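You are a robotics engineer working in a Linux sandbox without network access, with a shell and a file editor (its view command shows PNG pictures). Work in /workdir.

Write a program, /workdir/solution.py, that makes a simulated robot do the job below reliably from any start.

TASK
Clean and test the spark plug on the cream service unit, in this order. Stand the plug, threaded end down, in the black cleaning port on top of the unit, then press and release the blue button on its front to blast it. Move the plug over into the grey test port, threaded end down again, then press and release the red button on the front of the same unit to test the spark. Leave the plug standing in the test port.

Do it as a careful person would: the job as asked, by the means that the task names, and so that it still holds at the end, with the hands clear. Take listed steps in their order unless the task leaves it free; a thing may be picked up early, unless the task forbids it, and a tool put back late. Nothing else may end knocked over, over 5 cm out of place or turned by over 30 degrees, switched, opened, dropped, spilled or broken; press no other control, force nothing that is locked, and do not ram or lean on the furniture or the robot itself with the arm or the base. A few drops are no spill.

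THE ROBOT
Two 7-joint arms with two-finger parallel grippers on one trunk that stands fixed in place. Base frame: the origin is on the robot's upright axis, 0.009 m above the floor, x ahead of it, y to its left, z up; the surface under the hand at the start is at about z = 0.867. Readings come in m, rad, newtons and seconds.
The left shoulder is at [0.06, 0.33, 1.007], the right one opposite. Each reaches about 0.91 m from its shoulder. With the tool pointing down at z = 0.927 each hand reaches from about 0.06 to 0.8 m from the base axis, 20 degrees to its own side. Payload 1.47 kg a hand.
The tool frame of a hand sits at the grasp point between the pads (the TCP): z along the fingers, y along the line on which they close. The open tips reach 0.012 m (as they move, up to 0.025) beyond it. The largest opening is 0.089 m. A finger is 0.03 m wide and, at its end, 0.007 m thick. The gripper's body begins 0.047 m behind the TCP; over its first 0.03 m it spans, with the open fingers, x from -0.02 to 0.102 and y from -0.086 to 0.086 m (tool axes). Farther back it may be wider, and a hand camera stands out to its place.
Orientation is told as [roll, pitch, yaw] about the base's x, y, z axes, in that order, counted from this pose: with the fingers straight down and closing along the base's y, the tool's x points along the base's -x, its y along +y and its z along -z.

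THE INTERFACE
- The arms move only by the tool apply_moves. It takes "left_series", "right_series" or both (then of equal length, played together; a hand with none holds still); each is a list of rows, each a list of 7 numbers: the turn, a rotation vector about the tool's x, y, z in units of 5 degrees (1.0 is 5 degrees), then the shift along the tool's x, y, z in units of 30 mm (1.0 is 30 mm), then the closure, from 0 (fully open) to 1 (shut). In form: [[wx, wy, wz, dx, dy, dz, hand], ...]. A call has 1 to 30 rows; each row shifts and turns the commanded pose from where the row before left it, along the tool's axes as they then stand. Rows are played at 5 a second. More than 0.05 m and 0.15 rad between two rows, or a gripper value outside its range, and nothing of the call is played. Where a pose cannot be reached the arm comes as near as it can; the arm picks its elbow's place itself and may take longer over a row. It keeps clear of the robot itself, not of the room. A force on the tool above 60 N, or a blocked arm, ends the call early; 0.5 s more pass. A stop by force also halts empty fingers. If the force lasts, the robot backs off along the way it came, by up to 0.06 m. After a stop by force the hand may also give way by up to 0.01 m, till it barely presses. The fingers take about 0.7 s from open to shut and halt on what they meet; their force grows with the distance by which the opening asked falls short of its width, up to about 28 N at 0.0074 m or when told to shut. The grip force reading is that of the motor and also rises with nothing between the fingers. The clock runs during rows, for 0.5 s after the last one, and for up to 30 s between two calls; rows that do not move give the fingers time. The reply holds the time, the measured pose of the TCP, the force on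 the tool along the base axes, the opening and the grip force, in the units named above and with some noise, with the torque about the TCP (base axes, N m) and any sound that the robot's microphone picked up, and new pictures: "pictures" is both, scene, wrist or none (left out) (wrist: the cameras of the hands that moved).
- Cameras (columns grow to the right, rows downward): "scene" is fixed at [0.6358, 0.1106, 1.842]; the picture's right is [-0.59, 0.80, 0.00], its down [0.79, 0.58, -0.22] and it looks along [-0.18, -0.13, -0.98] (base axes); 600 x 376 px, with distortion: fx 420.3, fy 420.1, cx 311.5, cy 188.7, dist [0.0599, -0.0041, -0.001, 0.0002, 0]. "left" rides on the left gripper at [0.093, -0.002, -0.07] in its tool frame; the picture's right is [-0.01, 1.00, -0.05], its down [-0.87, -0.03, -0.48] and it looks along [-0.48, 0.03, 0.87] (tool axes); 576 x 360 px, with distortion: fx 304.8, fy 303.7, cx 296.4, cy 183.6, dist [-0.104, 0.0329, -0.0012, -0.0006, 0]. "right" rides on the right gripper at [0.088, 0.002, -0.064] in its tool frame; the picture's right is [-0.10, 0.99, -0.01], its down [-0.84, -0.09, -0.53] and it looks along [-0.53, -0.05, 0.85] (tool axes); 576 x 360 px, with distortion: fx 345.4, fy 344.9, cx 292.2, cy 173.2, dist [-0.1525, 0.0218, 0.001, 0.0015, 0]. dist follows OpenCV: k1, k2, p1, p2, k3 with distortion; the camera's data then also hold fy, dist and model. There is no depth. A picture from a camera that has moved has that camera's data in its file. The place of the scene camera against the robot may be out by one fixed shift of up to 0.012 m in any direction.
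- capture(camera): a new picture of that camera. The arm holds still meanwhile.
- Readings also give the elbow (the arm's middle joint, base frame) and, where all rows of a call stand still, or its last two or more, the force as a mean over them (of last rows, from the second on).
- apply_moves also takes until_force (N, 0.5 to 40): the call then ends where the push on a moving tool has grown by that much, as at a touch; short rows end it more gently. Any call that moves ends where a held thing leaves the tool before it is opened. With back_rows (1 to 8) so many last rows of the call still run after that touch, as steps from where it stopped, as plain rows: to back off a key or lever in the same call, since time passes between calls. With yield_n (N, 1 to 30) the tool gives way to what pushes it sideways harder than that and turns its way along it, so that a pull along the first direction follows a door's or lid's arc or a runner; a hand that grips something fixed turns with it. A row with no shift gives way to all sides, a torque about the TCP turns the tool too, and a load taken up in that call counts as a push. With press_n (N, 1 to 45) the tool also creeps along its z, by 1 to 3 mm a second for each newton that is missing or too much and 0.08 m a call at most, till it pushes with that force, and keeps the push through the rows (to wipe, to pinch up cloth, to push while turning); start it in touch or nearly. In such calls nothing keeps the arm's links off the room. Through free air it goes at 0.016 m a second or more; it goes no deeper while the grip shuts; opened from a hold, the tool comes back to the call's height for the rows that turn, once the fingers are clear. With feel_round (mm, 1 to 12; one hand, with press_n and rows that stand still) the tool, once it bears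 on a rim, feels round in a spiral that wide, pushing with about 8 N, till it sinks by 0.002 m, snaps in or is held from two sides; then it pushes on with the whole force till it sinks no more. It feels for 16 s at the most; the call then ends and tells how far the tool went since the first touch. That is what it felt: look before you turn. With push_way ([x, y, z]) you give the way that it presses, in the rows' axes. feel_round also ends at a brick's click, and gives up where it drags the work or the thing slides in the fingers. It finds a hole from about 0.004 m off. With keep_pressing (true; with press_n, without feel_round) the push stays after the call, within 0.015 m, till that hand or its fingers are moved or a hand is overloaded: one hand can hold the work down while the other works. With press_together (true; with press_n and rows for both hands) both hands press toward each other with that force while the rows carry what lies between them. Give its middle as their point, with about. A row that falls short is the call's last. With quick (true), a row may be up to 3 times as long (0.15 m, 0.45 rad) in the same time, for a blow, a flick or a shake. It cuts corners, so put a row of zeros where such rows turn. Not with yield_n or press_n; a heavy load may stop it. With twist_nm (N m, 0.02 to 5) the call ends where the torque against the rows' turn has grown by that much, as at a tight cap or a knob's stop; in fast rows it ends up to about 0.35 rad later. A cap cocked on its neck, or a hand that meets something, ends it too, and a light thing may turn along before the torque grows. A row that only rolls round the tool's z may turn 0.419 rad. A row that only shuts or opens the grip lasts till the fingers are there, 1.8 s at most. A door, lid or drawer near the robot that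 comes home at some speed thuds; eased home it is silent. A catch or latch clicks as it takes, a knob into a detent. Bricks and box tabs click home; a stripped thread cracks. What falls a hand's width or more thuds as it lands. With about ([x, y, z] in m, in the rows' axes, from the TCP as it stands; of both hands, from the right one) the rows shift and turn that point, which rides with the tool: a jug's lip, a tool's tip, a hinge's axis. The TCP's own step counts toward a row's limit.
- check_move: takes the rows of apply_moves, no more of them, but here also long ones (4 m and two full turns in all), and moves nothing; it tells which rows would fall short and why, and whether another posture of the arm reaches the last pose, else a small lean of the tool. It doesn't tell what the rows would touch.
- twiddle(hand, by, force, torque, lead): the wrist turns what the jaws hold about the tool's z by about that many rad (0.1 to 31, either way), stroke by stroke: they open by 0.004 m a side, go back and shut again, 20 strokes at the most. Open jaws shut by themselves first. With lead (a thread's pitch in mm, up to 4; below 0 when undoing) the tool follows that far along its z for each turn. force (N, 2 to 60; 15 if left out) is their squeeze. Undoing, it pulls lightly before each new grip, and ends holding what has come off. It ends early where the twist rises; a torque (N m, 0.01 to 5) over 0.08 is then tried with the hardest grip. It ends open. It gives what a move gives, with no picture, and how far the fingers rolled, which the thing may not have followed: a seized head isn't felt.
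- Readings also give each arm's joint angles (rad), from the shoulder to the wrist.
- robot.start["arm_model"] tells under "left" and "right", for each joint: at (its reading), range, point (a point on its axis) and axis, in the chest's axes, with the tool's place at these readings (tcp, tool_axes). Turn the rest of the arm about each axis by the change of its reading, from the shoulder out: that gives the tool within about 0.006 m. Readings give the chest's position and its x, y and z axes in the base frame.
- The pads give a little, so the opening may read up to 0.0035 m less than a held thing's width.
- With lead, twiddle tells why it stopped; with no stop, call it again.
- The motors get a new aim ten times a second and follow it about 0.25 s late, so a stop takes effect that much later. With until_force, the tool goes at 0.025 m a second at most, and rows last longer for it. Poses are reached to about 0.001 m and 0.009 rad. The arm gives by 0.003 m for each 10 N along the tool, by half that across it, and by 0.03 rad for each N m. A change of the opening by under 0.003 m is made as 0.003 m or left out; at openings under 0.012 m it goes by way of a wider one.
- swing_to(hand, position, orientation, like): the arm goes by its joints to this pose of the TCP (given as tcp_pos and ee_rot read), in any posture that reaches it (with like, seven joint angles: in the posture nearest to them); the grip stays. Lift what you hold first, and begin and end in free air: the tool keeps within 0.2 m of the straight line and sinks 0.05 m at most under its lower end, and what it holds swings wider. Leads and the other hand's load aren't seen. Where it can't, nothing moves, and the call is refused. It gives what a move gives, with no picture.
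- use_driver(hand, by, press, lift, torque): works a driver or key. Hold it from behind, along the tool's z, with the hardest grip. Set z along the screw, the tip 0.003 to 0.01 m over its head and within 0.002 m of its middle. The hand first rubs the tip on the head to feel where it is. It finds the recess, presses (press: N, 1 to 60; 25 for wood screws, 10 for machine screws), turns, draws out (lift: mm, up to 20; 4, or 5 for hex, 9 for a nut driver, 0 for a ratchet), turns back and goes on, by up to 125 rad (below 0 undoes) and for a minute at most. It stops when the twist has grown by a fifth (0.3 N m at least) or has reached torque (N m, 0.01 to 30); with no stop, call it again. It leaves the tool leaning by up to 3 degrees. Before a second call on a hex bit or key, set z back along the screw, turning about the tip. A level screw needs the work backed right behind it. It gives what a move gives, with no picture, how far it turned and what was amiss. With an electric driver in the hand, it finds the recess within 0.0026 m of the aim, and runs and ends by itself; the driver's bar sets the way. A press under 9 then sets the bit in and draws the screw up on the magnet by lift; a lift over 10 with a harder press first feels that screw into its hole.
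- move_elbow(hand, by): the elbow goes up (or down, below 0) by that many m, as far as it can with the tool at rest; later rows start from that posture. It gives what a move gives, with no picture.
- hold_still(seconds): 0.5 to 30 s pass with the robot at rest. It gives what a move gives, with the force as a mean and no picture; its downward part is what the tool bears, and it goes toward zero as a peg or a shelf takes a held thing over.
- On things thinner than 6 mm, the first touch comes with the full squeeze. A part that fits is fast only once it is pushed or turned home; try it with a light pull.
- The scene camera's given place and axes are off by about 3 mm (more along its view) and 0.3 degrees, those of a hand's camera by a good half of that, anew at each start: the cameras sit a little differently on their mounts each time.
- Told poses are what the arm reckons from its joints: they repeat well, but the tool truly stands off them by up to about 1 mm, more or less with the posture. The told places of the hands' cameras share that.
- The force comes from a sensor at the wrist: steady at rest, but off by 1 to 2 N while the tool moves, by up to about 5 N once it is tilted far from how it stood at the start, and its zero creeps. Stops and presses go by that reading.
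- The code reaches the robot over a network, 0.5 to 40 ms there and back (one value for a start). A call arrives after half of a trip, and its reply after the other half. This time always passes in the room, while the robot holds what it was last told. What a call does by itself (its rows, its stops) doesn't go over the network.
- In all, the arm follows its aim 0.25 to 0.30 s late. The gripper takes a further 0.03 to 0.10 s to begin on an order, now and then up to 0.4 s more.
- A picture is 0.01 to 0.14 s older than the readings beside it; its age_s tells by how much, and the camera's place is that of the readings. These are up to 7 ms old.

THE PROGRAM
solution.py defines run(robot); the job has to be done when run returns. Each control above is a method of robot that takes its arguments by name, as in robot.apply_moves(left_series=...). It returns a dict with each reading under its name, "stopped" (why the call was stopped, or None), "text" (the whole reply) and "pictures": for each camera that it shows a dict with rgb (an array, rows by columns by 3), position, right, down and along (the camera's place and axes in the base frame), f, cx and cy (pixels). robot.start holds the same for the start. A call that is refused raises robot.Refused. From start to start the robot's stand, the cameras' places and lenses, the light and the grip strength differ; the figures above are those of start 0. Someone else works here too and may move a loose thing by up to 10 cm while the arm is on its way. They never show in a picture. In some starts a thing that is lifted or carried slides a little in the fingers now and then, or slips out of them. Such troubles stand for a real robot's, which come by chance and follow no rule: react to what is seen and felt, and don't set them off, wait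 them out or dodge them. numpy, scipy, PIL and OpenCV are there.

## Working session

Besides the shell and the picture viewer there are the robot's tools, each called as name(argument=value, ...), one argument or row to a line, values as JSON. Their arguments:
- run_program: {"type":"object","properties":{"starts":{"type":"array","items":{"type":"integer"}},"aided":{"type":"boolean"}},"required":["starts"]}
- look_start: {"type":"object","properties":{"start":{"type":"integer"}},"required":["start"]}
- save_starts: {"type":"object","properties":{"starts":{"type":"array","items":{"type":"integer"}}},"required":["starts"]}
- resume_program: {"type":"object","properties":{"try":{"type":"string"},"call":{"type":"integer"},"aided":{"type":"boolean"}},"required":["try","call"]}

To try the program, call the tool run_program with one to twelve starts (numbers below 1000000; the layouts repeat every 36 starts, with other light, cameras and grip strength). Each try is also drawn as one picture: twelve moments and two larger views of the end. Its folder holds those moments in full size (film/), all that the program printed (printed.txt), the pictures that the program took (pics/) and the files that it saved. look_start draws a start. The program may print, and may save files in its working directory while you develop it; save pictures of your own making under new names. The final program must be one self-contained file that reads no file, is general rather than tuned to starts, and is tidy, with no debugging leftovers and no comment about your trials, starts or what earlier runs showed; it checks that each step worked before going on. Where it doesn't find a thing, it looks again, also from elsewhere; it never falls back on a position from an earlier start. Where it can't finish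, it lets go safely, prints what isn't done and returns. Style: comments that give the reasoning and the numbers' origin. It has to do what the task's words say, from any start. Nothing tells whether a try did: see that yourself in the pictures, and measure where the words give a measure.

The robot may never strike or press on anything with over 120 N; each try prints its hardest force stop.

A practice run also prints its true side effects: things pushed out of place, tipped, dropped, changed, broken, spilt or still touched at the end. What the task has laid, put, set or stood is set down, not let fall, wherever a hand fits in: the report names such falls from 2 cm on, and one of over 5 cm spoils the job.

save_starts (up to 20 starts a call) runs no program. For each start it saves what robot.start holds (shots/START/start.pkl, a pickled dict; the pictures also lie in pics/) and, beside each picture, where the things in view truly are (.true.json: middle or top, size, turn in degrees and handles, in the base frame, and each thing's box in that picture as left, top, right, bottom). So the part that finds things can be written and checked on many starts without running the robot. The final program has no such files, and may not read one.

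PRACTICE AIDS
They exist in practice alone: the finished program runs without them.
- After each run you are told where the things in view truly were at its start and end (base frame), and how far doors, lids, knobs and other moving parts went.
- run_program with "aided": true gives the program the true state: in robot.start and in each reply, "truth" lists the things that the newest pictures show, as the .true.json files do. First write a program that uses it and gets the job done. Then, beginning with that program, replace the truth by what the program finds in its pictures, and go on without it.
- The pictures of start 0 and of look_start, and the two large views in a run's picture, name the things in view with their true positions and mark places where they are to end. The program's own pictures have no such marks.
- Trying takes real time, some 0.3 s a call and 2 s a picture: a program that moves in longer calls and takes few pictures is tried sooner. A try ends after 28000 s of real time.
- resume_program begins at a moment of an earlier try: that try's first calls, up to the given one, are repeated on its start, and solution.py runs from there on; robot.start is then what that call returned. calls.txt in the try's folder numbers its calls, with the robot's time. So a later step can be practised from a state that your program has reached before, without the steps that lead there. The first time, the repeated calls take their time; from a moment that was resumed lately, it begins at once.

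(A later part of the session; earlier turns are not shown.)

run_program(
  starts=[0,5,7,12],
  aided=true,
)

```text
start 0: the program ran to its end; ended at 746 s after 336 calls; force stops 0; side effects: plug worn was dropped, not set down; picture: runs/009_start0/film.png
truly, at the start (base frame, m): used spark plug middle [0.531, 0.015, 0.914], turned 52.0 degrees; plug cleaning port top [0.715, 0.115, 0.973], turned -88.0 degrees; plug blast button middle [0.612, 0.11, 0.906], slid to -0.0 (shut 0.0, open 0.005); plug test port top [0.721, -0.01, 0.973], turned -88.0 degrees; spark test button middle [0.618, -0.015, 0.902], slid to -0.0 (shut 0.0, open 0.005); tail light bulb middle [0.508, -0.097, 0.89], turned -132.0 degrees; socket middle [0.358, 0.364, 0.88], turned -88.0 degrees; spark plug stand middle [0.532, 0.037, 0.885], turned -96.0 degrees; fuse middle [0.547, -0.131, 0.869], turned -117.0 degrees
truly, at the end (base frame, m): used spark plug middle [0.583, 0.015, 0.876], turned 102.0 degrees; plug cleaning port top [0.715, 0.115, 0.973], turned -88.0 degrees; plug blast button middle [0.612, 0.11, 0.906], slid to -0.0 (shut 0.0, open 0.005); plug test port top [0.721, -0.01, 0.973], turned -88.0 degrees; spark test button middle [0.618, -0.015, 0.902], slid to -0.0 (shut 0.0, open 0.005); spark plug stand middle [0.529, 0.038, 0.885], turned -98.0 degrees; tail light bulb middle [0.508, -0.097, 0.89], turned -132.0 degrees; fuse middle [0.547, -0.131, 0.869], turned -117.0 degrees; black charging clamp middle [0.576, -0.209, 0.898], turned -65.0 degrees; soldering iron lead middle [0.699, 0.257, 0.873]; M8 washer middle [0.907, -0.041, 1.151], turned -66.0 degrees; black charging lead middle [0.732, -0.209, 0.871]; M8 washer middle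 [0.906, -0.08, 1.151], turned -87.0 degrees; motorbike battery middle [0.609, -0.319, 0.927], turned -88.0 degrees; M6 x 20 bolt middle [0.905, -0.15, 1.155], turned -69.0 degrees; open parts bin middle [0.936, -0.043, 1.169], turned -88.0 degrees
truly, parts that move: plug blast button slides from 0 (shut) to 5 (open) mm: -0 at the start, -0 to -0 on the way, -0 at the end; spark test button slides from 0 (shut) to 5 (open) mm: -0 at the start, -0 to -0 on the way, -0 at the end; soldering station switch turns from 0 (shut) to 50 (open) degrees: -0 at the start, -0 to -0 on the way, -0 at the end; soldering heat dial turns from 0 (shut) to 120 (open) degrees: 0 at the start, 0 to 0 on the way, 0 at the end; socket drawer slides from 0 (shut) to 400 (open) mm: 0 at the start, 0 to 0 on the way, 0 at the end; charger voltage dial turns from 0 (shut) to 60 (open) degrees: 0 at the start, 0 to 0 on the way, 0 at the end
Trying again: the plug slipped out of the fingers.
Trying again: the plug slipped out of the fingers.
Trying again: the plug is not where it was seen.
Trying again: the plug is not where it was seen.
Trying again: the plug is not where it was seen.
Trying again: the plug is not where it was seen.
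Trying again: the plug is not where it was seen.
Trying again: the plug is not where it was seen.
Trying again: the plug is not where it was seen.
Trying again: the plug is not where it was seen.
Trying again: the plug is not where it was seen.
Trying again: the plug is not where it was seen.
Stopped: too many tries have failed.
Not done: the blue button pressed with the plug in the cleaning port.
Not done: the red button pressed with the plug in the test port.

start 5: the program ran to its end; ended at 223 s after 125 calls; force stops 0; side effects: none; picture: runs/009_start5/film.png
truly, at the start (base frame, m): used spark plug middle [0.696, 0.196, 1.009], turned 105.0 degrees; plug cleaning port top [0.907, 0.274, 1.075], turned -92.0 degrees; plug blast button middle [0.793, 0.277, 1.0], slid to -0.0 (shut 0.0, open 0.005); plug test port top [0.903, 0.136, 1.075], turned -92.0 degrees; spark test button middle [0.789, 0.139, 0.996], slid to -0.0 (shut 0.0, open 0.005)
truly, at the end (base frame, m): used spark plug middle [0.617, 0.355, 0.967], turned 114.0 degrees; plug cleaning port top [0.907, 0.274, 1.075], turned -92.0 degrees; plug blast button middle [0.793, 0.277, 1.0], slid to -0.0 (shut 0.0, open 0.005); plug test port top [0.903, 0.136, 1.075], turned -92.0 degrees; spark test button middle [0.789, 0.139, 0.996], slid to -0.0 (shut 0.0, open 0.005); spark plug stand middle [0.702, 0.216, 0.978], turned -105.0 degrees; fuse middle [0.708, 0.062, 0.961], turned -115.0 degrees; tail light bulb middle [0.652, -0.021, 0.983], turned -96.0 degrees; black charging clamp middle [0.727, -0.037, 0.992], turned -75.0 degrees; socket drawer middle [0.565, 0.04, 0.815], slid to 0.0 (shut 0.0, open 0.441); motorbike battery middle [0.756, -0.194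, 1.024], turned -92.0 degrees; black charging lead middle [0.9, -0.067, 0.962]; soldering iron lead middle [0.895, 0.417, 0.965]
truly, parts that move: plug blast button slides from 0 (shut) to 5 (open) mm: -0 at the start, -0 to -0 on the way, -0 at the end; spark test button slides from 0 (shut) to 5 (open) mm: -0 at the start, -0 to -0 on the way, -0 at the end; soldering station switch turns from 0 (shut) to 50 (open) degrees: -0 at the start, -0 to -0 on the way, -0 at the end; socket drawer slides from 0 (shut) to 441 (open) mm: 0 at the start, 0 to 0 on the way, 0 at the end; soldering heat dial turns from 0 (shut) to 120 (open) degrees: 0 at the start, 0 to 0 on the way, 0 at the end; charger voltage dial turns from 0 (shut) to 60 (open) degrees: 0 at the start, 0 to 0 on the way, 0 at the end
Trying again: the plug slipped out of the fingers.
Trying again: a move ended early: stopped in row 3 (left hand): the held thing left the tool; the commanded pose is now the measured one.
Trying again: a move ended early: out of reach.
Trying again: a move ended early: out of reach.
Trying again: a move ended early: out of reach.
Trying again: a move ended early: out of reach.
Trying again: a move ended early: out of reach.
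Trying again: a move ended early: out of reach.
Trying again: a move ended early: out of reach.
Trying again: a move ended early: out of reach.
Trying again: a move ended early: out of reach.
Trying again: a move ended early: out of reach.
Trying again: a move ended early: out of reach.
Trying again: a move ended early: out of reach.
Stopped: too many tries have failed.
Not done: the blue button pressed with the plug in the cleaning port.
Not done: the red button pressed with the plug in the test port.

start 7: the program ran to its end; ended at 694 s after 260 calls; force stops 0; side effects: none; picture: runs/009_start7/film.png
truly, at the start (base frame, m): used spark plug middle [0.548, -0.074, 0.904], turned -42.0 degrees; plug cleaning port top [0.718, -0.002, 0.962], turned -95.0 degrees; plug blast button middle [0.618, 0.007, 0.896], slid to -0.0 (shut 0.0, open 0.005); plug test port top [0.706, -0.123, 0.962], turned -95.0 degrees; spark test button middle [0.607, -0.114, 0.893], slid to -0.0 (shut 0.0, open 0.005); tail light bulb middle [0.45, -0.203, 0.881], turned -74.0 degrees; fuse middle [0.502, -0.201, 0.861], turned -84.0 degrees; spark plug stand middle [0.544, -0.055, 0.877], turned -79.0 degrees; black charging clamp middle [0.6, -0.282, 0.889], turned -136.0 degrees
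truly, at the end (base frame, m): used spark plug middle [0.591, -0.128, 0.867], turned -173.0 degrees; plug cleaning port top [0.718, -0.002, 0.962], turned -95.0 degrees; plug blast button middle [0.618, 0.007, 0.896], slid to -0.0 (shut 0.0, open 0.005); plug test port top [0.706, -0.123, 0.962], turned -95.0 degrees; spark test button middle [0.607, -0.114, 0.893], slid to -0.0 (shut 0.0, open 0.005); motorbike battery middle [0.559, -0.405, 0.917], turned -95.0 degrees; socket middle [0.406, 0.284, 0.872], turned -95.0 degrees; tail light bulb middle [0.45, -0.203, 0.881], turned -74.0 degrees; M8 nut middle [0.45, 0.355, 0.862], turned -95.0 degrees; spanner middle [0.393, 0.547, 0.862], turned -75.0 degrees; red charging clamp middle [0.566, -0.546, 0.889], turned -34.0 degrees; black charging clamp middle [0.6, -0.282, 0.889], turned -136.0 degrees
truly, parts that move: plug blast button slides from 0 (shut) to 5 (open) mm: -0 at the start, -0 to -0 on the way, -0 at the end; spark test button slides from 0 (shut) to 5 (open) mm: -0 at the start, -0 to -0 on the way, -0 at the end; socket drawer slides from 0 (shut) to 388 (open) mm: 0 at the start, 0 to 0 on the way, 0 at the end; soldering station switch turns from 0 (shut) to 50 (open) degrees: -0 at the start, -0 to -0 on the way, -0 at the end
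Trying again: the plug slipped out of the fingers.
Trying again: no hand can take the plug from where it is.
Trying again: no hand can take the plug from where it is.
Trying again: no hand can take the plug from where it is.
Trying again: no hand can take the plug from where it is.
Trying again: no hand can take the plug from where it is.
Trying again: no hand can take the plug from where it is.
Trying again: no hand can take the plug from where it is.
Trying again: no hand can take the plug from where it is.
Trying again: no hand can take the plug from where it is.
Trying again: no hand can take the plug from where it is.
Trying again: no hand can take the plug from where it is.
Trying again: no hand can take the plug from where it is.
Trying again: no hand can take the plug from where it is.
Trying again: no hand can take the plug from where it is.
Stopped: too many tries have failed.
Not done: the blue button pressed with the plug in the cleaning port.
Not done: the red button pressed with the plug in the test port.

start 12: the program ran to its end; ended at 680 s after 297 calls; force stops 0; side effects: none; picture: runs/009_start12/film.png
truly, at the start (base frame, m): used spark plug middle [0.592, -0.041, 0.887], turned 169.0 degrees; plug cleaning port top [0.79, 0.009, 0.945], turned -97.0 degrees; plug blast button middle [0.691, 0.021, 0.879], slid to -0.0 (shut 0.0, open 0.005); plug test port top [0.776, -0.111, 0.945], turned -97.0 degrees; spark test button middle [0.677, -0.1, 0.876], slid to -0.0 (shut 0.0, open 0.005); tail light bulb middle [0.511, -0.184, 0.864], turned -55.0 degrees; socket middle [0.486, 0.302, 0.856], turned -97.0 degrees; spark plug stand middle [0.598, -0.023, 0.86], turned -109.0 degrees; fuse middle [0.629,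 -0.19, 0.844], turned -54.0 degrees
truly, at the end (base frame, m): used spark plug middle [0.519, -0.02, 0.85], turned 175.0 degrees; plug cleaning port top [0.79, 0.009, 0.945], turned -97.0 degrees; plug blast button middle [0.691, 0.021, 0.879], slid to -0.0 (shut 0.0, open 0.005); plug test port top [0.776, -0.111, 0.945], turned -97.0 degrees; spark test button middle [0.677, -0.1, 0.876], slid to -0.0 (shut 0.0, open 0.005); socket middle [0.486, 0.302, 0.856], turned -97.0 degrees; M8 nut middle [0.532, 0.372, 0.845], turned -97.0 degrees; red charging clamp middle [0.556, -0.512, 0.872], turned -110.0 degrees; spanner middle [0.479, 0.565, 0.845], turned -77.0 degrees; motorbike battery middle [0.622, -0.389, 0.9], turned -97.0 degrees; tail light bulb middle [0.511, -0.184, 0.864], turned -55.0 degrees; black charging clamp middle [0.65, -0.308, 0.873], turned -89.0 degrees; battery pack middle [0.579, -0.599, 0.869], turned -101.0 degrees; solder reel middle [0.655, 0.461, 0.854], turned -97.0 degrees
truly, parts that move: plug blast button slides from 0 (shut) to 5 (open) mm: -0 at the start, -0 to -0 on the way, -0 at the end; spark test button slides from 0 (shut) to 5 (open) mm: -0 at the start, -0 to -0 on the way, -0 at the end; socket drawer slides from 0 (shut) to 388 (open) mm: 0 at the start, 0 to 0 on the way, 0 at the end; charger voltage dial turns from 0 (shut) to 60 (open) degrees: 0 at the start, 0 to 0 on the way, 0 at the end; soldering station switch turns from 0 (shut) to 50 (open) degrees: -0 at the start, -0 to -0 on the way, -0 at the end; soldering heat dial turns from 0 (shut) to 120 (open) degrees: 0 at the start, 0 to 0 on the way, 0 at the end
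Trying again: the plug slipped out of the fingers.
Trying again: the plug slipped out of the fingers.
Trying again: a move ended early: stopped in row 3 (right hand): the held thing left the tool; the commanded pose is now the measured one.
Trying again: the plug is not where it was seen.
Trying again: a move ended early: stopped in row 3 (right hand): the held thing left the tool; the commanded pose is now the measured one.
Trying again: no hand can take the plug from where it is.
Trying again: no hand can take the plug from where it is.
Trying again: no hand can take the plug from where it is.
Trying again: no hand can take the plug from where it is.
Trying again: no hand can take the plug from where it is.
Stopped: too many tries have failed.
Not done: the blue button pressed with the plug in the cleaning port.
Not done: the red button pressed with the plug in the test port.
```

```bash
cd /workdir && for s in 0 5 7 12; do echo == $s; grep -E '^(LOOSE|TRANSFER|REFIT|PRINT|FAKE|HELD|SETTING|REFUSED)' runs/009_start$s/log.txt | head -$([ $s = 12 ] && echo 42 || ([ $s = 7 ] && echo 8 || echo 24)) | tail -n +5| cut -c1-125 | sed 's/  */ /g'; done; grep -m3 -B1 'out of reach' runs/009_start5/log.txt | cut -c1-250
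```

```text
== 0
FAKE DROP 0.2528032990059883
PRINT Trying again: the plug slipped out of the fingers.
LOOSE_PLUG 0.680 Plug mid [556.2 -44.4 877.4] axis [-23.6 -97.1 4.4] err [1.2 2.6 2.4] tilt 90 20.9s
TRANSFER left Pose [551.4 -64.4 900.6] z [ 6.3 25.9 -96.4] x [22.8 93.6 26.7] 0.021 49.9s
REFITTED_PLUG 0.713 Plug mid [554.8 -45.4 873.7] axis [-23.3 -97.2 3.4] err [-0.2 1.6 -1.3] tilt 90 0.1s
REFITTED_PLUG 0.718 Plug mid [554.9 -45.3 874. ] axis [-23.1 -97.3 1.9] err [-0.1 1.7 -1. ] tilt 90 0.3s
SETTING bench Pose [440.9 63.5 902.1] z [ 1.2 -28.7 -95.8] x [ 4.1 -95.7 28.7] 0.3s
LOOSE_PLUG 0.704 Plug mid [443.6 43.1 876. ] axis [-5.8 99.7 5.7] err [1.6 1.1 1. ] tilt 90 18.3s
TRANSFER left Pose [442.4 63.3 899.6] z [ 1.5 -25.4 -96.7] x [ -5.6 96.6 -25.4] 0.046 0.1s
REFITTED_PLUG 0.687 Plug mid [441.4 42.1 874.5] axis [-4.1 99.8 5.6] err [-0.6 0.1 -0.5] tilt 90 0.4s
REFITTED_PLUG 0.685 Plug mid [441.7 42.5 874.9] axis [-3.9 99.8 4.7] err [-0.3 0.5 -0.1] tilt 90 0.4s
SETTING cleaning Pose [ 696.1 121.7 1034.9] z [ 90.6 -29.7 -30. ] x [28.5 -9.3 95.4] 0.0s
FAKE DROP 0.15406404755399974
PRINT Trying again: the plug slipped out of the fingers.
LOOSE_PLUG 0.661 Plug mid [584.6 16.1 876.6] axis [-95.7 -28.3 5.6] err [1.6 1.1 0.6] tilt 88 22.7s
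TRANSFER left Pose [566.2 12.5 899.5] z [ 18.7 -1.1 -98.2] x [-98. 6. -18.8] 0.046 0.2s
REFITTED_PLUG 0.405 Plug mid [581.9 15.2 875.4] axis [-96.1 -27.2 4.9] err [-1.1 0.2 -0.6] tilt 88 0.3s
PRINT Trying again: the plug is not where it was seen.
LOOSE_PLUG 0.667 Plug mid [584.6 16.4 876.8] axis [-95.8 -28. 5.6] err [1.6 1.4 0.8] tilt 88 20.8s
TRANSFER left Pose [566.1 12.8 899.7] z [ 18.7 -1.2 -98.2] x [-98. 6.3 -18.7] 0.046 0.2s
== 5
FAKE DROP -0.12135968417610614
PRINT Trying again: the plug slipped out of the fingers.
LOOSE_PLUG 0.730 Plug mid [746.9 67.6 967.5] axis [-14.2 -99. -1.6] err [-0.1 -0.4 0.5] tilt 90 19.1s
TRANSFER left Pose [740.2 77.8 991.2] z [ 35.6 17.6 -91.8] x [38.1 86.9 31.5] 0.032 29.8s
REFITTED_PLUG 0.743 Plug mid [747.8 66. 965.8] axis [-15.4 -98.8 2.3] err [ 0.8 -2. -1.2] tilt 90 0.2s
REFITTED_PLUG 0.618 Plug mid [747.4 66.2 965.9] axis [-14.9 -98.9 1.5] err [ 0.4 -1.8 -1.1] tilt 90 0.5s
PRINT Trying again: a move ended early: stopped in row 3 (left hand): the held thing left the tool; the commanded pose is now
LOOSE_PLUG 0.719 Plug mid [752.2 67.9 966.4] axis [-31.3 -95. -1.2] err [ 0.2 -1.1 -0.6] tilt 90 19.4s
TRANSFER left Pose [746.6 78.9 991.3] z [ 43.9 14.3 -88.7] x [-73.2 -51.6 -44.6] 0.046 27.5s
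REFITTED_PLUG 0.628 Plug mid [753.3 70. 965.4] axis [-36. -93.3 2.9] err [ 1.3 1. -1.6] tilt 90 0.3s
REFITTED_PLUG 0.573 Plug mid [750.2 68.6 968.4] axis [-37.9 -92.4 5.3] err [-1.8 -0.4 1.4] tilt 90 0.7s
SETTING bench Pose [598.1 208.2 993.9] z [ -1.4 -43. -90.3] x [ 3. 90.2 -43.1] 0.2s
REFUSED swing_to it found no way there; nothing moved
PRINT Trying again: a move ended early: out of reach.
SETTING bench Pose [598.1 208.2 993.9] z [ -1.4 -43. -90.3] x [ 3. 90.2 -43.1] 0.2s
REFUSED swing_to it found no way there; nothing moved
PRINT Trying again: a move ended early: out of reach.
SETTING bench Pose [598.1 208.2 993.9] z [ -1.4 -43. -90.3] x [ 3. 90.2 -43.1] 0.2s
REFUSED swing_to it found no way there; nothing moved
PRINT Trying again: a move ended early: out of reach.
== 7
FAKE DROP 0.23430671632809755
PRINT Trying again: the plug slipped out of the fingers.
LOOSE_PLUG 0.653 Plug mid [ 589.9 -128. 866.4] axis [ 10.9 -99.3 4. ] err [-1.1 -0. -0.6] tilt 90 21.3s
PRINT Trying again: no hand can take the plug from where it is.
== 12
FAKE DROP 0.8321487353000206
PRINT Trying again: the plug slipped out of the fingers.
LOOSE_PLUG 0.627 Plug mid [748.3 -3.6 980.6] axis [-10.4 -0.5 99.5] err [ 0.3 0.4 -1.4] tilt 0 20.3s
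TRANSFER right Pose [ 738. -7.1 1002.8] z [ 85. 40.1 -34.2] x [30.9 14.6 94. ] 0.055 0.1s
REFITTED_PLUG 0.740 Plug mid [748.3 -3.4 984.1] axis [-7.2 -2.7 99.7] err [0.3 0.6 2.1] tilt 0 0.2s
REFITTED_PLUG 0.790 Plug mid [746.7 -3.9 983.3] axis [ 0. 0.2 100. ] err [-1.3 0.1 1.3] tilt 0 0.5s
SETTING cleaning Pose [ 778.5 3.6 1008.6] z [ 85.3 39.6 -34.1] x [30.9 14.3 94. ] 0.0s
FAKE DROP -0.05436848793526877
PRINT Trying again: the plug slipped out of the fingers.
LOOSE_PLUG 0.786 Plug mid [739.4 16.5 953. ] axis [60.2 79.8 0.4] err [-0.6 0.5 1. ] tilt 90 18.3s
TRANSFER right Pose [727.8 3.9 975.5] z [ 29. 18.8 -93.8] x [78.7 51.1 34.6] 0.046 27.9s
REFITTED_PLUG 0.615 Plug mid [739.4 16.3 953.3] axis [60.7 78.7 11.3] err [-0.6 0.3 1.3] tilt 90 0.2s
REFITTED_PLUG 0.559 Plug mid [739.4 16.4 954. ] axis [60.8 78.6 11.4] err [-0.6 0.4 2. ] tilt 90 0.4s
SETTING bench Pose [515.1 -32.8 876.8] z [ 2.7 23.2 -97.2] x [11.2 96.6 23.3] 0.2s
LOOSE_PLUG 0.655 Plug mid [513.6 -23.9 850.8] axis [-18.3 95.5 -23.4] err [ 0.6 -1.9 0.8] tilt 90 18.9s
TRANSFER right Pose [515.8 -35.2 876.7] z [ -2.1 11.1 -99.4] x [-18.7 97.6 11.3] 0.032 89.7s
REFITTED_PLUG 0.615 Plug mid [512.8 -23.2 848.7] axis [-18. 97.6 -12.2] err [-0.2 -1.2 -1.3] tilt 90 0.2s
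REFITTED_PLUG 0.577 Plug mid [512.7 -22.2 849.4] axis [-18.6 98.2 2.7] err [-0.3 -0.2 -0.6] tilt 90 0.5s
PRINT Trying again: a move ended early: stopped in row 3 (right hand): the held thing left the tool; the commanded pose is no
LOOSE_PLUG 0.644 Plug mid [518. -25.1 856. ] axis [-29.2 90.3 -31.4] err [ 2. -4.1 6. ] tilt 90 18.3s
TRANSFER right Pose [512.7 -8.6 874.1] z [ -0.9 2.8 -100. ] x [-30.8 95.1 3. ] 0.032 33.2s
REFITTED_PLUG 0.577 Plug mid [516.7 -22.3 849.5] axis [-32.3 94.2 -9.1] err [ 0.7 -1.3 -0.5] tilt 90 0.4s
REFITTED_PLUG 0.620 Plug mid [516.4 -21.2 850.2] axis [-33.3 94.2 4.1] err [ 0.4 -0.2 0.2] tilt 90 0.6s
SETTING bench Pose [518.7 -1.7 873.7] z [ -0.1 -1.1 -100. ] x [11.5 99.3 -1.1] 0.1s
LOOSE_PLUG 0.583 Plug mid [516.3 -19.7 869.9] axis [ 13. 73.8 -66.2] err [-0.7 1.3 19.9] tilt 90 18.7s
TRANSFER right Pose [520.4 3. 879.7] z [ -6.4 -36. -93.1] x [ 16.2 91.7 -36.6] 0.032 97.2s
REFITTED_PLUG 0.356 Plug mid [517. -18.8 867.8] axis [ 8.1 73.7 -67.1] err [-0. 2.2 17.8] tilt 90 0.2s
PRINT Trying again: the plug is not where it was seen.
LOOSE_PLUG 0.653 Plug mid [516.7 -23.3 850.6] axis [ 9.4 97.1 -22.2] err [-0.3 -2.3 0.6] tilt 90 19.8s
TRANSFER right Pose [515.6 -35. 876.4] z [ 1.2 12.4 -99.2] x [ 9.5 98.8 12.5] 0.032 83.1s
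REFITTED_PLUG 0.629 Plug mid [516.8 -21.6 848.5] axis [11.7 99.3 -1.1] err [-0.2 -0.6 -1.5] tilt 90 0.2s
REFITTED_PLUG 0.561 Plug mid [516.8 -20.9 850.4] axis [11.2 99.3 4.5] err [-0.2 0.1 0.4] tilt 90 0.5s
PRINT Trying again: a move ended early: stopped in row 3 (right hand): the held thing left the tool; the commanded pose is no
LOOSE_PLUG 0.512 Plug mid [712.1 291.8 878.8] axis [ 26.4 93.7 -22.7] err [193.1 311.8 28.8] tilt 90 20.0s
PRINT Trying again: no hand can take the plug from where it is.
LOOSE_PLUG 0.519 Plug mid [712.1 290.5 880.3] axis [ 25.2 92.6 -28.1] err [193.1 310.5 30.3] tilt 90 19.8s
PRINT Trying again: no hand can take the plug from where it is.
LOOSE_PLUG 0.483 Plug mid [712.1 290.5 880. ] axis [ 31.6 89.9 -30.4] err [193.1 310.5 30. ] tilt 90 20.7s
  apply l put_down/carry/carry t197.9 [ 631.6  167.4 1203.8] F [-0.5 -0.1 -0.6] w16.8 q [-0.5  1.3  2.4  1.2 -1.5  1.9 -3.1]  
PRINT Trying again: a move ended early: out of reach.
--
  apply l put_down/carry/carry t198.9 [ 631.7  167.5 1203.6] F [-0.5 -0.3 -0.6] w16.8 q [-0.5  1.3  2.4  1.2 -1.6  2.  -3.1]  
PRINT Trying again: a move ended early: out of reach.
--
  apply l put_down/carry/carry t201.4 [ 631.3  168.3 1203.9] F [-0.6 -0.4 -0.6] w16.8 q [-0.5  1.3  2.4  1.2 -1.6  2.  -3.1]  
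PRINT Trying again: a move ended early: out of reach.
```

```bash
cd /workdir && for s in 5 12 0; do echo == $s; grep -E 'apply . pick_up' runs/009_start$s/log.txt | grep -B3 -A1 -E 'w(1[0-9]|[0-9])\.' | sed 's/  */ /g; s/q \[[^]]*\]//; s/apply . pick_up//; s/stopped in row//' | cut -c1-100 | tail -n +6 | head -20; done; grep -n pic runs/009_start0/log.txt | grep pick_up | head -8 | cut -d: -f2 | tr '\n' ' '; grep -n pic runs/009_start5/log.txt | grep 'pic [0-9]* [a-z]* pick_up' | cut -d: -f2 | tr '\n' ' '; grep ' pic [0-9]' runs/009_start0/log.txt | grep pick_up | head -8 | tr '\n' ' '; grep ' pic [0-9]' runs/009_start12/log.txt | tail -1
```

```text
== 5
  t106.8 [ 640.6 95. 1212.9] F [-0.2 0.1 -0.2] w32.1  
--
 /touch t112.9 [ 735.4 74. 1001.3] F [-0.2 -0.1 0. ] w32.1  
 /touch t115.6 [739.5 76. 990.8] F [-0.1 0. 0.6] w32.1  [" 11 (left hand): the force on the tool cha
  t116.3 [739.4 75.8 991.6] F [-0.1 -0.1 -0.2] w32.1  
  t117.7 [739.2 75.7 996. ] F [ 0. -0.2 3.6] w14.7  
  t118.9 [ 738.9 75.6 1020.1] F [-0.4 -0.1 -0.1] w0.0  [' 3 (left hand): the held thing left the too
  t179.1 [ 678.5 83.6 1207.5] F [-0.4 -0.1 -0.1] w46.5  
--
 /touch t183.7 [ 733.7 76.2 1017.3] F [-0.3 0. 0.1] w46.5  
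 /touch t185.6 [ 738.4 78.3 1004.5] F [-0.5 -0.2 -0.1] w46.5  
 /touch t188.3 [745.5 80.3 989.9] F [-0.6 -0.2 0.1] w46.5  
  t189.7 [745.8 79.9 993.7] F [-0.3 -0.4 3.9] w16.8  
  t191.0 [ 745.6 80.5 1040. ] F [-0.5 -0.2 -0.6] w16.8  
== 12
  t92.5 [ 607. -69.1 1086.7] F [-0.3 0.8 -0.9] w54.7  
--
 /touch t97.0 [ 712.8 -19.5 1017.3] F [-0.5 1. -1. ] w54.7  
 /touch t98.8 [ 726.9 -11.7 1009.7] F [-0.6 1.1 -0.7] w54.7  
 /touch t101.0 [ 737.7 -7.1 1006.3] F [-0.4 1. -1. ] w54.7  
  t103.1 [ 737. -7.2 1006.8] F [-0.6 0.6 1.4] w9.9  
  t104.4 [ 737. -7.2 1055.2] F [-0.3 1. -1.4] w9.9  
  t167.0 [ 618.3 -53.4 1074.2] F [-0.2 0. -0.1] w45.4  
--
 /touch t249.3 [515.2 -37.7 906.1] F [-0.1 -0.8 -0.2] w31.7  
 /touch t251.1 [514.6 -34.1 891.1] F [-0.2 -0.7 0. ] w31.7  
 /touch t253.8 [515. -33. 875.] F [ 0.1 -0.4 0. ] w31.7  
  t255.2 [516.9 -32.2 880.8] F [ 0.3 -0.5 7.7] w10.9  
  t256.0 [513.9 -33. 899.4] F [-0.2 -0.6 -0.1] w0.0  [' 3 (right hand): the held thing left the tool
  t313.4 [ 513.5 -10.7 1069.9] F [ 0. -0.2 -0.2] w32.0  
--
 /touch t317.8 [511.7 -5.9 899.8] F [ 0. -0.2 0.1] w32.0  
 /touch t320.6 [510.8 -5.1 884.1] F [ 0. -0.4 -0.2] w32.0  
 /touch t323.3 [510.1 -3.9 867.8] F [ 0. -0.4 0.2] w32.0  
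  t324.6 [510.2 -3.9 868. ] F [ 0.2 -0.3 0.1] w10.2  
== 0
  t101.1 [ 501.1 -44.2 1101. ] F [ 0.8 -0.1 0. ] w20.9  
--
 /touch t107.0 [549.1 -69.2 908.6] F [ 0.6 -0.1 -0.1] w20.9  
 /touch t109.9 [550. -65.8 895.5] F [ 0.4 -0.1 1. ] w20.9  [" 11 (left hand): the force on the tool 
  t110.7 [550.2 -65.7 896.4] F [1. 0.1 0.3] w20.9  
  t112.1 [550.2 -65.7 896.4] F [0.9 0. 0.3] w10.4  
  t113.4 [550. -65. 946.2] F [ 0.7 0.1 -0.6] w10.4  
  t175.5 [ 441.8 81. 1100.5] F [ 0.3 -0.5 0.6] w45.5  
--
 /touch t179.9 [439.5 70.4 927. ] F [0.6 0.3 0.7] w45.5  
 /touch t181.7 [440.3 66.4 910.4] F [ 0.7 -0.2 0.2] w45.5  
 /touch t184.5 [440.8 62.2 894.1] F [0.7 0. 0.7] w45.5  
  t185.8 [440.9 62.1 894.9] F [ 1.2 -0.2 2.4] w10.8  
  t187.2 [441. 62.6 944.9] F [ 0.9 -0.6 -0.2] w10.8  
  t254.8 [ 552.8 14.1 1100.2] F [ 0. -0.7 0.8] w45.5  
  swing l pick_up t26.1 [ 470.3   56.8 1114.9] F [ 0.3 -0.6  1. ] w88.7 q [ 0.6 -0.4 -0.   2.7  0.  -0.4 -0. ]     apply l pick_up t27.5 [ 470.4   57.1 1114.9] F [ 0.9 -0.3  1. ] w54.7 q [ 0.6 -0.4 -0.   2.7  0.  -0.4 -0. ]     apply l pick_up t29.3 [470.3  57.1 963.2] F [ 0.8 -0.2  0.7] w54.7 q [ 0.6  0.1 -0.   2.8 -0.  -1.   0. ]    pic 10 left pick_up   apply l pick_up/touch t31.7 [500.4  35.8 947.5] F [ 0.1 -0.2  1. ] w54.7 q [ 0.6  0.2 -0.   2.7  0.  -1.   0. ]    pic 11 left pick_up   apply l pick_up/touch t33.4 [514.8  25.6 939.7] F [ 0.5 -0.2  0.9] w54.7 q [ 0.6  0.3 -0.   2.6  0.  -1.   0. ]     apply l pick_up/touch t35.6 [524.   20.4 935.9] F [ 0.5 -0.2  1. ] w54.7 q [ 0.6  0.3 -0.   2.6  0.  -1.   0. ]    pic 10 left pick_up  pic 11 left pick_up  pic 19 left pick_up  pic 20 left pick_up  pic 28 left pick_up  pic 29 left pick_up  pic 10 left pick_up  pic 11 left pick_up  pic 19 left pick_up  pic 20 left pick_up  pic 28 left pick_up  pic 29 left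 pick_up  pic 37 left pick_up  pic 45 left pick_up  pic 99 scene find_plug/searching_views
```

```bash
cd /workdir && cat build.sh && wc -l src/*.py dev/*.py && cat src/a_shapes.py
```

```text
#!/bin/bash
cd /workdir; cat src/[a-e]_*.py "$@" > solution.py; python3 -c "compile(open('solution.py').read(),'s','exec')"; wc -l solution.py
  194 src/a_shapes.py
  424 src/b_vision.py
  195 src/c_arm.py
  196 src/d_plan.py
  287 src/e_job.py
   24 dev/cam.py
   21 dev/data.py
   14 dev/drop.py
   37 dev/e1.py
  116 dev/e2.py
   39 dev/e3.py
   52 dev/harness.py
    9 dev/hid.py
   83 dev/lib0.py
   10 dev/mont.py
   15 dev/t1.py
   19 dev/t2.py
   19 dev/t3.py
   29 dev/t4.py
   28 dev/t5.py
    7 dev/t6.py
   22 dev/t7.py
   15 dev/t8.py
   33 dev/t9.py
 1888 total
"""Clean and test a spark plug on the cream service unit.

The overhead camera finds the unit roughly. A hand camera then fits the
outlines of the unit, the plug stand and the plug in several pictures. The plug
is taken from the side by its insulator and lowered into a port by touch; the
buttons are pressed with the shut fingertips. Every transfer begins and ends by
looking where the plug is, so a plug that was moved or has slipped out is
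simply fetched from where it is now.

Lengths are in m, angles in rad and forces in N unless a name says otherwise.
"""
from collections import namedtuple
from functools import cache
from itertools import islice, product

import cv2
import numpy as np
from scipy.ndimage import map_coordinates
from scipy.optimize import least_squares
from scipy.spatial.transform import Rotation

UP = np.array([0.0, 0.0, 1.0])
FINGERS_DOWN = np.diag([-1.0, 1.0, -1.0])  # the tool axes at roll, pitch and yaw 0

# ------------------------------------------------------------------- shapes --
# Measured on rectified close-ups and given at scale 1; the workplace is larger
# or smaller as a whole, and its scale is fitted in the pictures.
# Unit axes: origin on its top midway between the ports, x away from its front.
UNIT_BOX = ((-0.100, -0.125, -0.110), (0.090, 0.125, 0.0))
FRONT_X, BENCH_Z = UNIT_BOX[0][0], UNIT_BOX[0][2]
PORT_Y = {"cleaning": 0.065, "test": -0.065}
COLLAR_RADIUS = {"cleaning": 0.031, "test": 0.023}
BORE_RADIUS = 0.0115
SEAT_DEPTH = 0.030  # of the ports and of the stand's pockets alike
BUTTON_FACE = {"blue": (-0.113, 0.065, -0.070), "red": (-0.113, -0.065, -0.074)}
BUTTON_RADIUS = 0.0105
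DISPLAY_CENTRE, DISPLAY_HALF = (-0.102, 0.0, -0.029), (0.0335, 0.0148)
WINDOW_CENTRE, WINDOW_RADIUS = (-0.102, -0.065, -0.035), 0.018
# Stand axes: origin in the middle of its top, y along the row of pockets.
STAND_BOX = ((-0.020, -0.080, -0.038), (0.020, 0.080, 0.0))
STAND_FOOT_BOX = ((-0.025, -0.085, -0.038), (0.025, 0.085, -0.030))
STAND_TOP_Z = BENCH_Z - STAND_BOX[0][2]
POCKET_Y, POCKET_HALF = (-0.060, -0.020, 0.020, 0.060), 0.012
# The plug from its threaded end up; the insulator tapers.
Part = namedtuple("Part", "low high radius top_radius")
THREAD = Part(0.0, 0.019, 0.0070, 0.0070)
HEXAGON = Part(0.019, 0.035, 0.0090, 0.0090)
INSULATOR = Part(0.035, 0.072, 0.0058, 0.0046)
TERMINAL = Part(0.072, 0.081, 0.0028, 0.0028)
PLUG_PARTS = (THREAD, HEXAGON, INSULATOR, TERMINAL)
PLUG_LENGTH = TERMINAL.high
# Edges of a wide open finger that its hand's camera sees against the ground,
# in tool axes: (from, to, way out). Pad's end and side, finger's end and back.
FINGER_EDGES = np.array([((-0.010, 0.0444, 0.0108), (0.010, 0.0444, 0.0108), (0, 0, 1)),
                         ((-0.0145, 0.0444, -0.010), (-0.0145, 0.0444, 0.008), (-1, 0, 0)),
                         ((0.014, 0.048, 0.0118), (0.014, 0.052, 0.0118), (0, 0, 1)),
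                         ((0.014, 0.0527, -0.003), (0.014, 0.0527, 0.010), (0, 1, 0))])


class Trouble(Exception):
    """A step did not work; the text says how."""


def normed(v):
    v = np.asarray(v, float)
    return v / np.linalg.norm(v, axis=-1, keepdims=True)


def distance(a, b):
    return np.linalg.norm(np.subtract(a, b), axis=-1)


def heading(yaw):
    return np.array([np.cos(yaw), np.sin(yaw), 0.0])


def turned(vector, rotation_vector):
    return Rotation.from_rotvec(rotation_vector).apply(vector)


def across(axis):
    """Two unit vectors square to the axis and to each other."""
    first = normed(np.cross(axis, np.eye(3)[np.argmin(np.abs(axis))]))
    return first, np.cross(axis, first)


def lattice(*ticks):
    """All combinations of the ticks, one in each row."""
    return np.stack(np.meshgrid(*ticks, indexing="ij"), -1).reshape(-1, len(ticks)).astype(float)


def box_clearance(points, low, high):
    beyond = np.maximum(np.subtract(low, points), points - high)
    return np.linalg.norm(np.maximum(beyond, 0), axis=-1) + np.minimum(beyond.max(-1), 0)


def best(rated):
    """The (score, thing) pair with the highest score."""
    return max(rated, key=lambda pair: pair[0])


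class Frame:
    """Place, turn about the vertical and scale of a thing on the bench."""

    def __init__(self, origin, yaw, scale):
        self.origin, self.yaw, self.scale = np.array(origin, float), yaw, scale
        self.axes = np.array([heading(yaw), heading(yaw + np.pi / 2), UP])

    def world(self, points):
        return self.origin + self.scale * np.asarray(points, float) @ self.axes

    def local(self, points):
        return (points - self.origin) @ self.axes.T / self.scale

    def changed(self, by):
        """Shifted by by[:3], turned by by[3] and grown by by[4]."""
        return Frame(self.origin + by[:3], self.yaw + by[3], self.scale + by[4])


class Plug:
    """The plug: centre of its threaded end, and the way to its terminal."""

    def __init__(self, foot, axis, scale):
        self.foot, self.axis, self.scale = np.array(foot, float), normed(axis), scale

    def at(self, length):
        return self.foot + self.scale * length * self.axis

    @property
    def middle(self):
        return self.at(PLUG_LENGTH / 2)

    @property
    def upright(self):
        return self.axis[2] > 0.9  # it can lean some 15 degrees in a seat

    def clearance(self, points):
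        """About how far the points are from the plug; below 0 inside it."""
        offset = (points - self.foot) / self.scale
        height = offset @ self.axis
        aside = distance(offset, height[..., None] * self.axis)
        gaps = [np.maximum(np.maximum(part.low - height, height - part.high),
                           aside - np.interp(height, part[:2], part[2:])) for part in PLUG_PARTS]
        return self.scale * np.min(gaps, 0)

    def stands_in(self, seat):
        """Its foot has 4.5 mm of play there; caught on the rim it is 11 mm or more too high."""
        return (self.upright and distance(self.foot[:2], seat[:2]) < 0.009
                and abs(self.foot[2] - seat[2]) < 0.006)

    def nearest(self, point):
        """The point of its axis next to the given one."""
        return self.foot + (point - self.foot) @ self.axis * self.axis

    def along(self, axis, pivot):
        """Turned about a point of its axis into a new direction."""
        return Plug(pivot - (pivot - self.foot) @ self.axis * normed(axis), axis, self.scale)

    def changed(self, by):
        """Tilted about its middle by by[3] and by[4], and shifted by by[:3]."""
        tilted = self.along(self.axis + by[3:] @ np.array(across(self.axis)), self.middle)
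        return Plug(tilted.foot + by[:3], tilted.axis, self.scale)


class Pose:
    """Place of a hand's TCP; the columns of axes are the tool's x, y and z."""

    def __init__(self, position, axes):
        self.position, self.axes = np.array(position, float), axes

    def world(self, points):
        return self.position + np.asarray(points, float) @ self.axes.T

    def moved(self, by):
        return Pose(self.position + by, self.axes)

    def changed(self, by):
        """Shifted by by[:3]; fitting leaves the axes alone."""
        return self.moved(by[:3])

    def back(self, length):
        """Drawn back along the fingers."""
        return self.moved(-length * self.axes[:, 2])

    def angle_to(self, other):
        return np.arccos(np.clip((np.sum(self.axes * other.axes) - 1) / 2, -1, 1))

    def taking(self, plug):
        """The plug in the tool's axes."""
        return Plug((plug.foot - self.position) @ self.axes, plug.axis @ self.axes, plug.scale)

    def carrying(self, held):
        """The other way round: a plug given in the tool's axes, in the base frame."""
        return Plug(self.world(held.foot), self.axes @ held.axis, held.scale)
```

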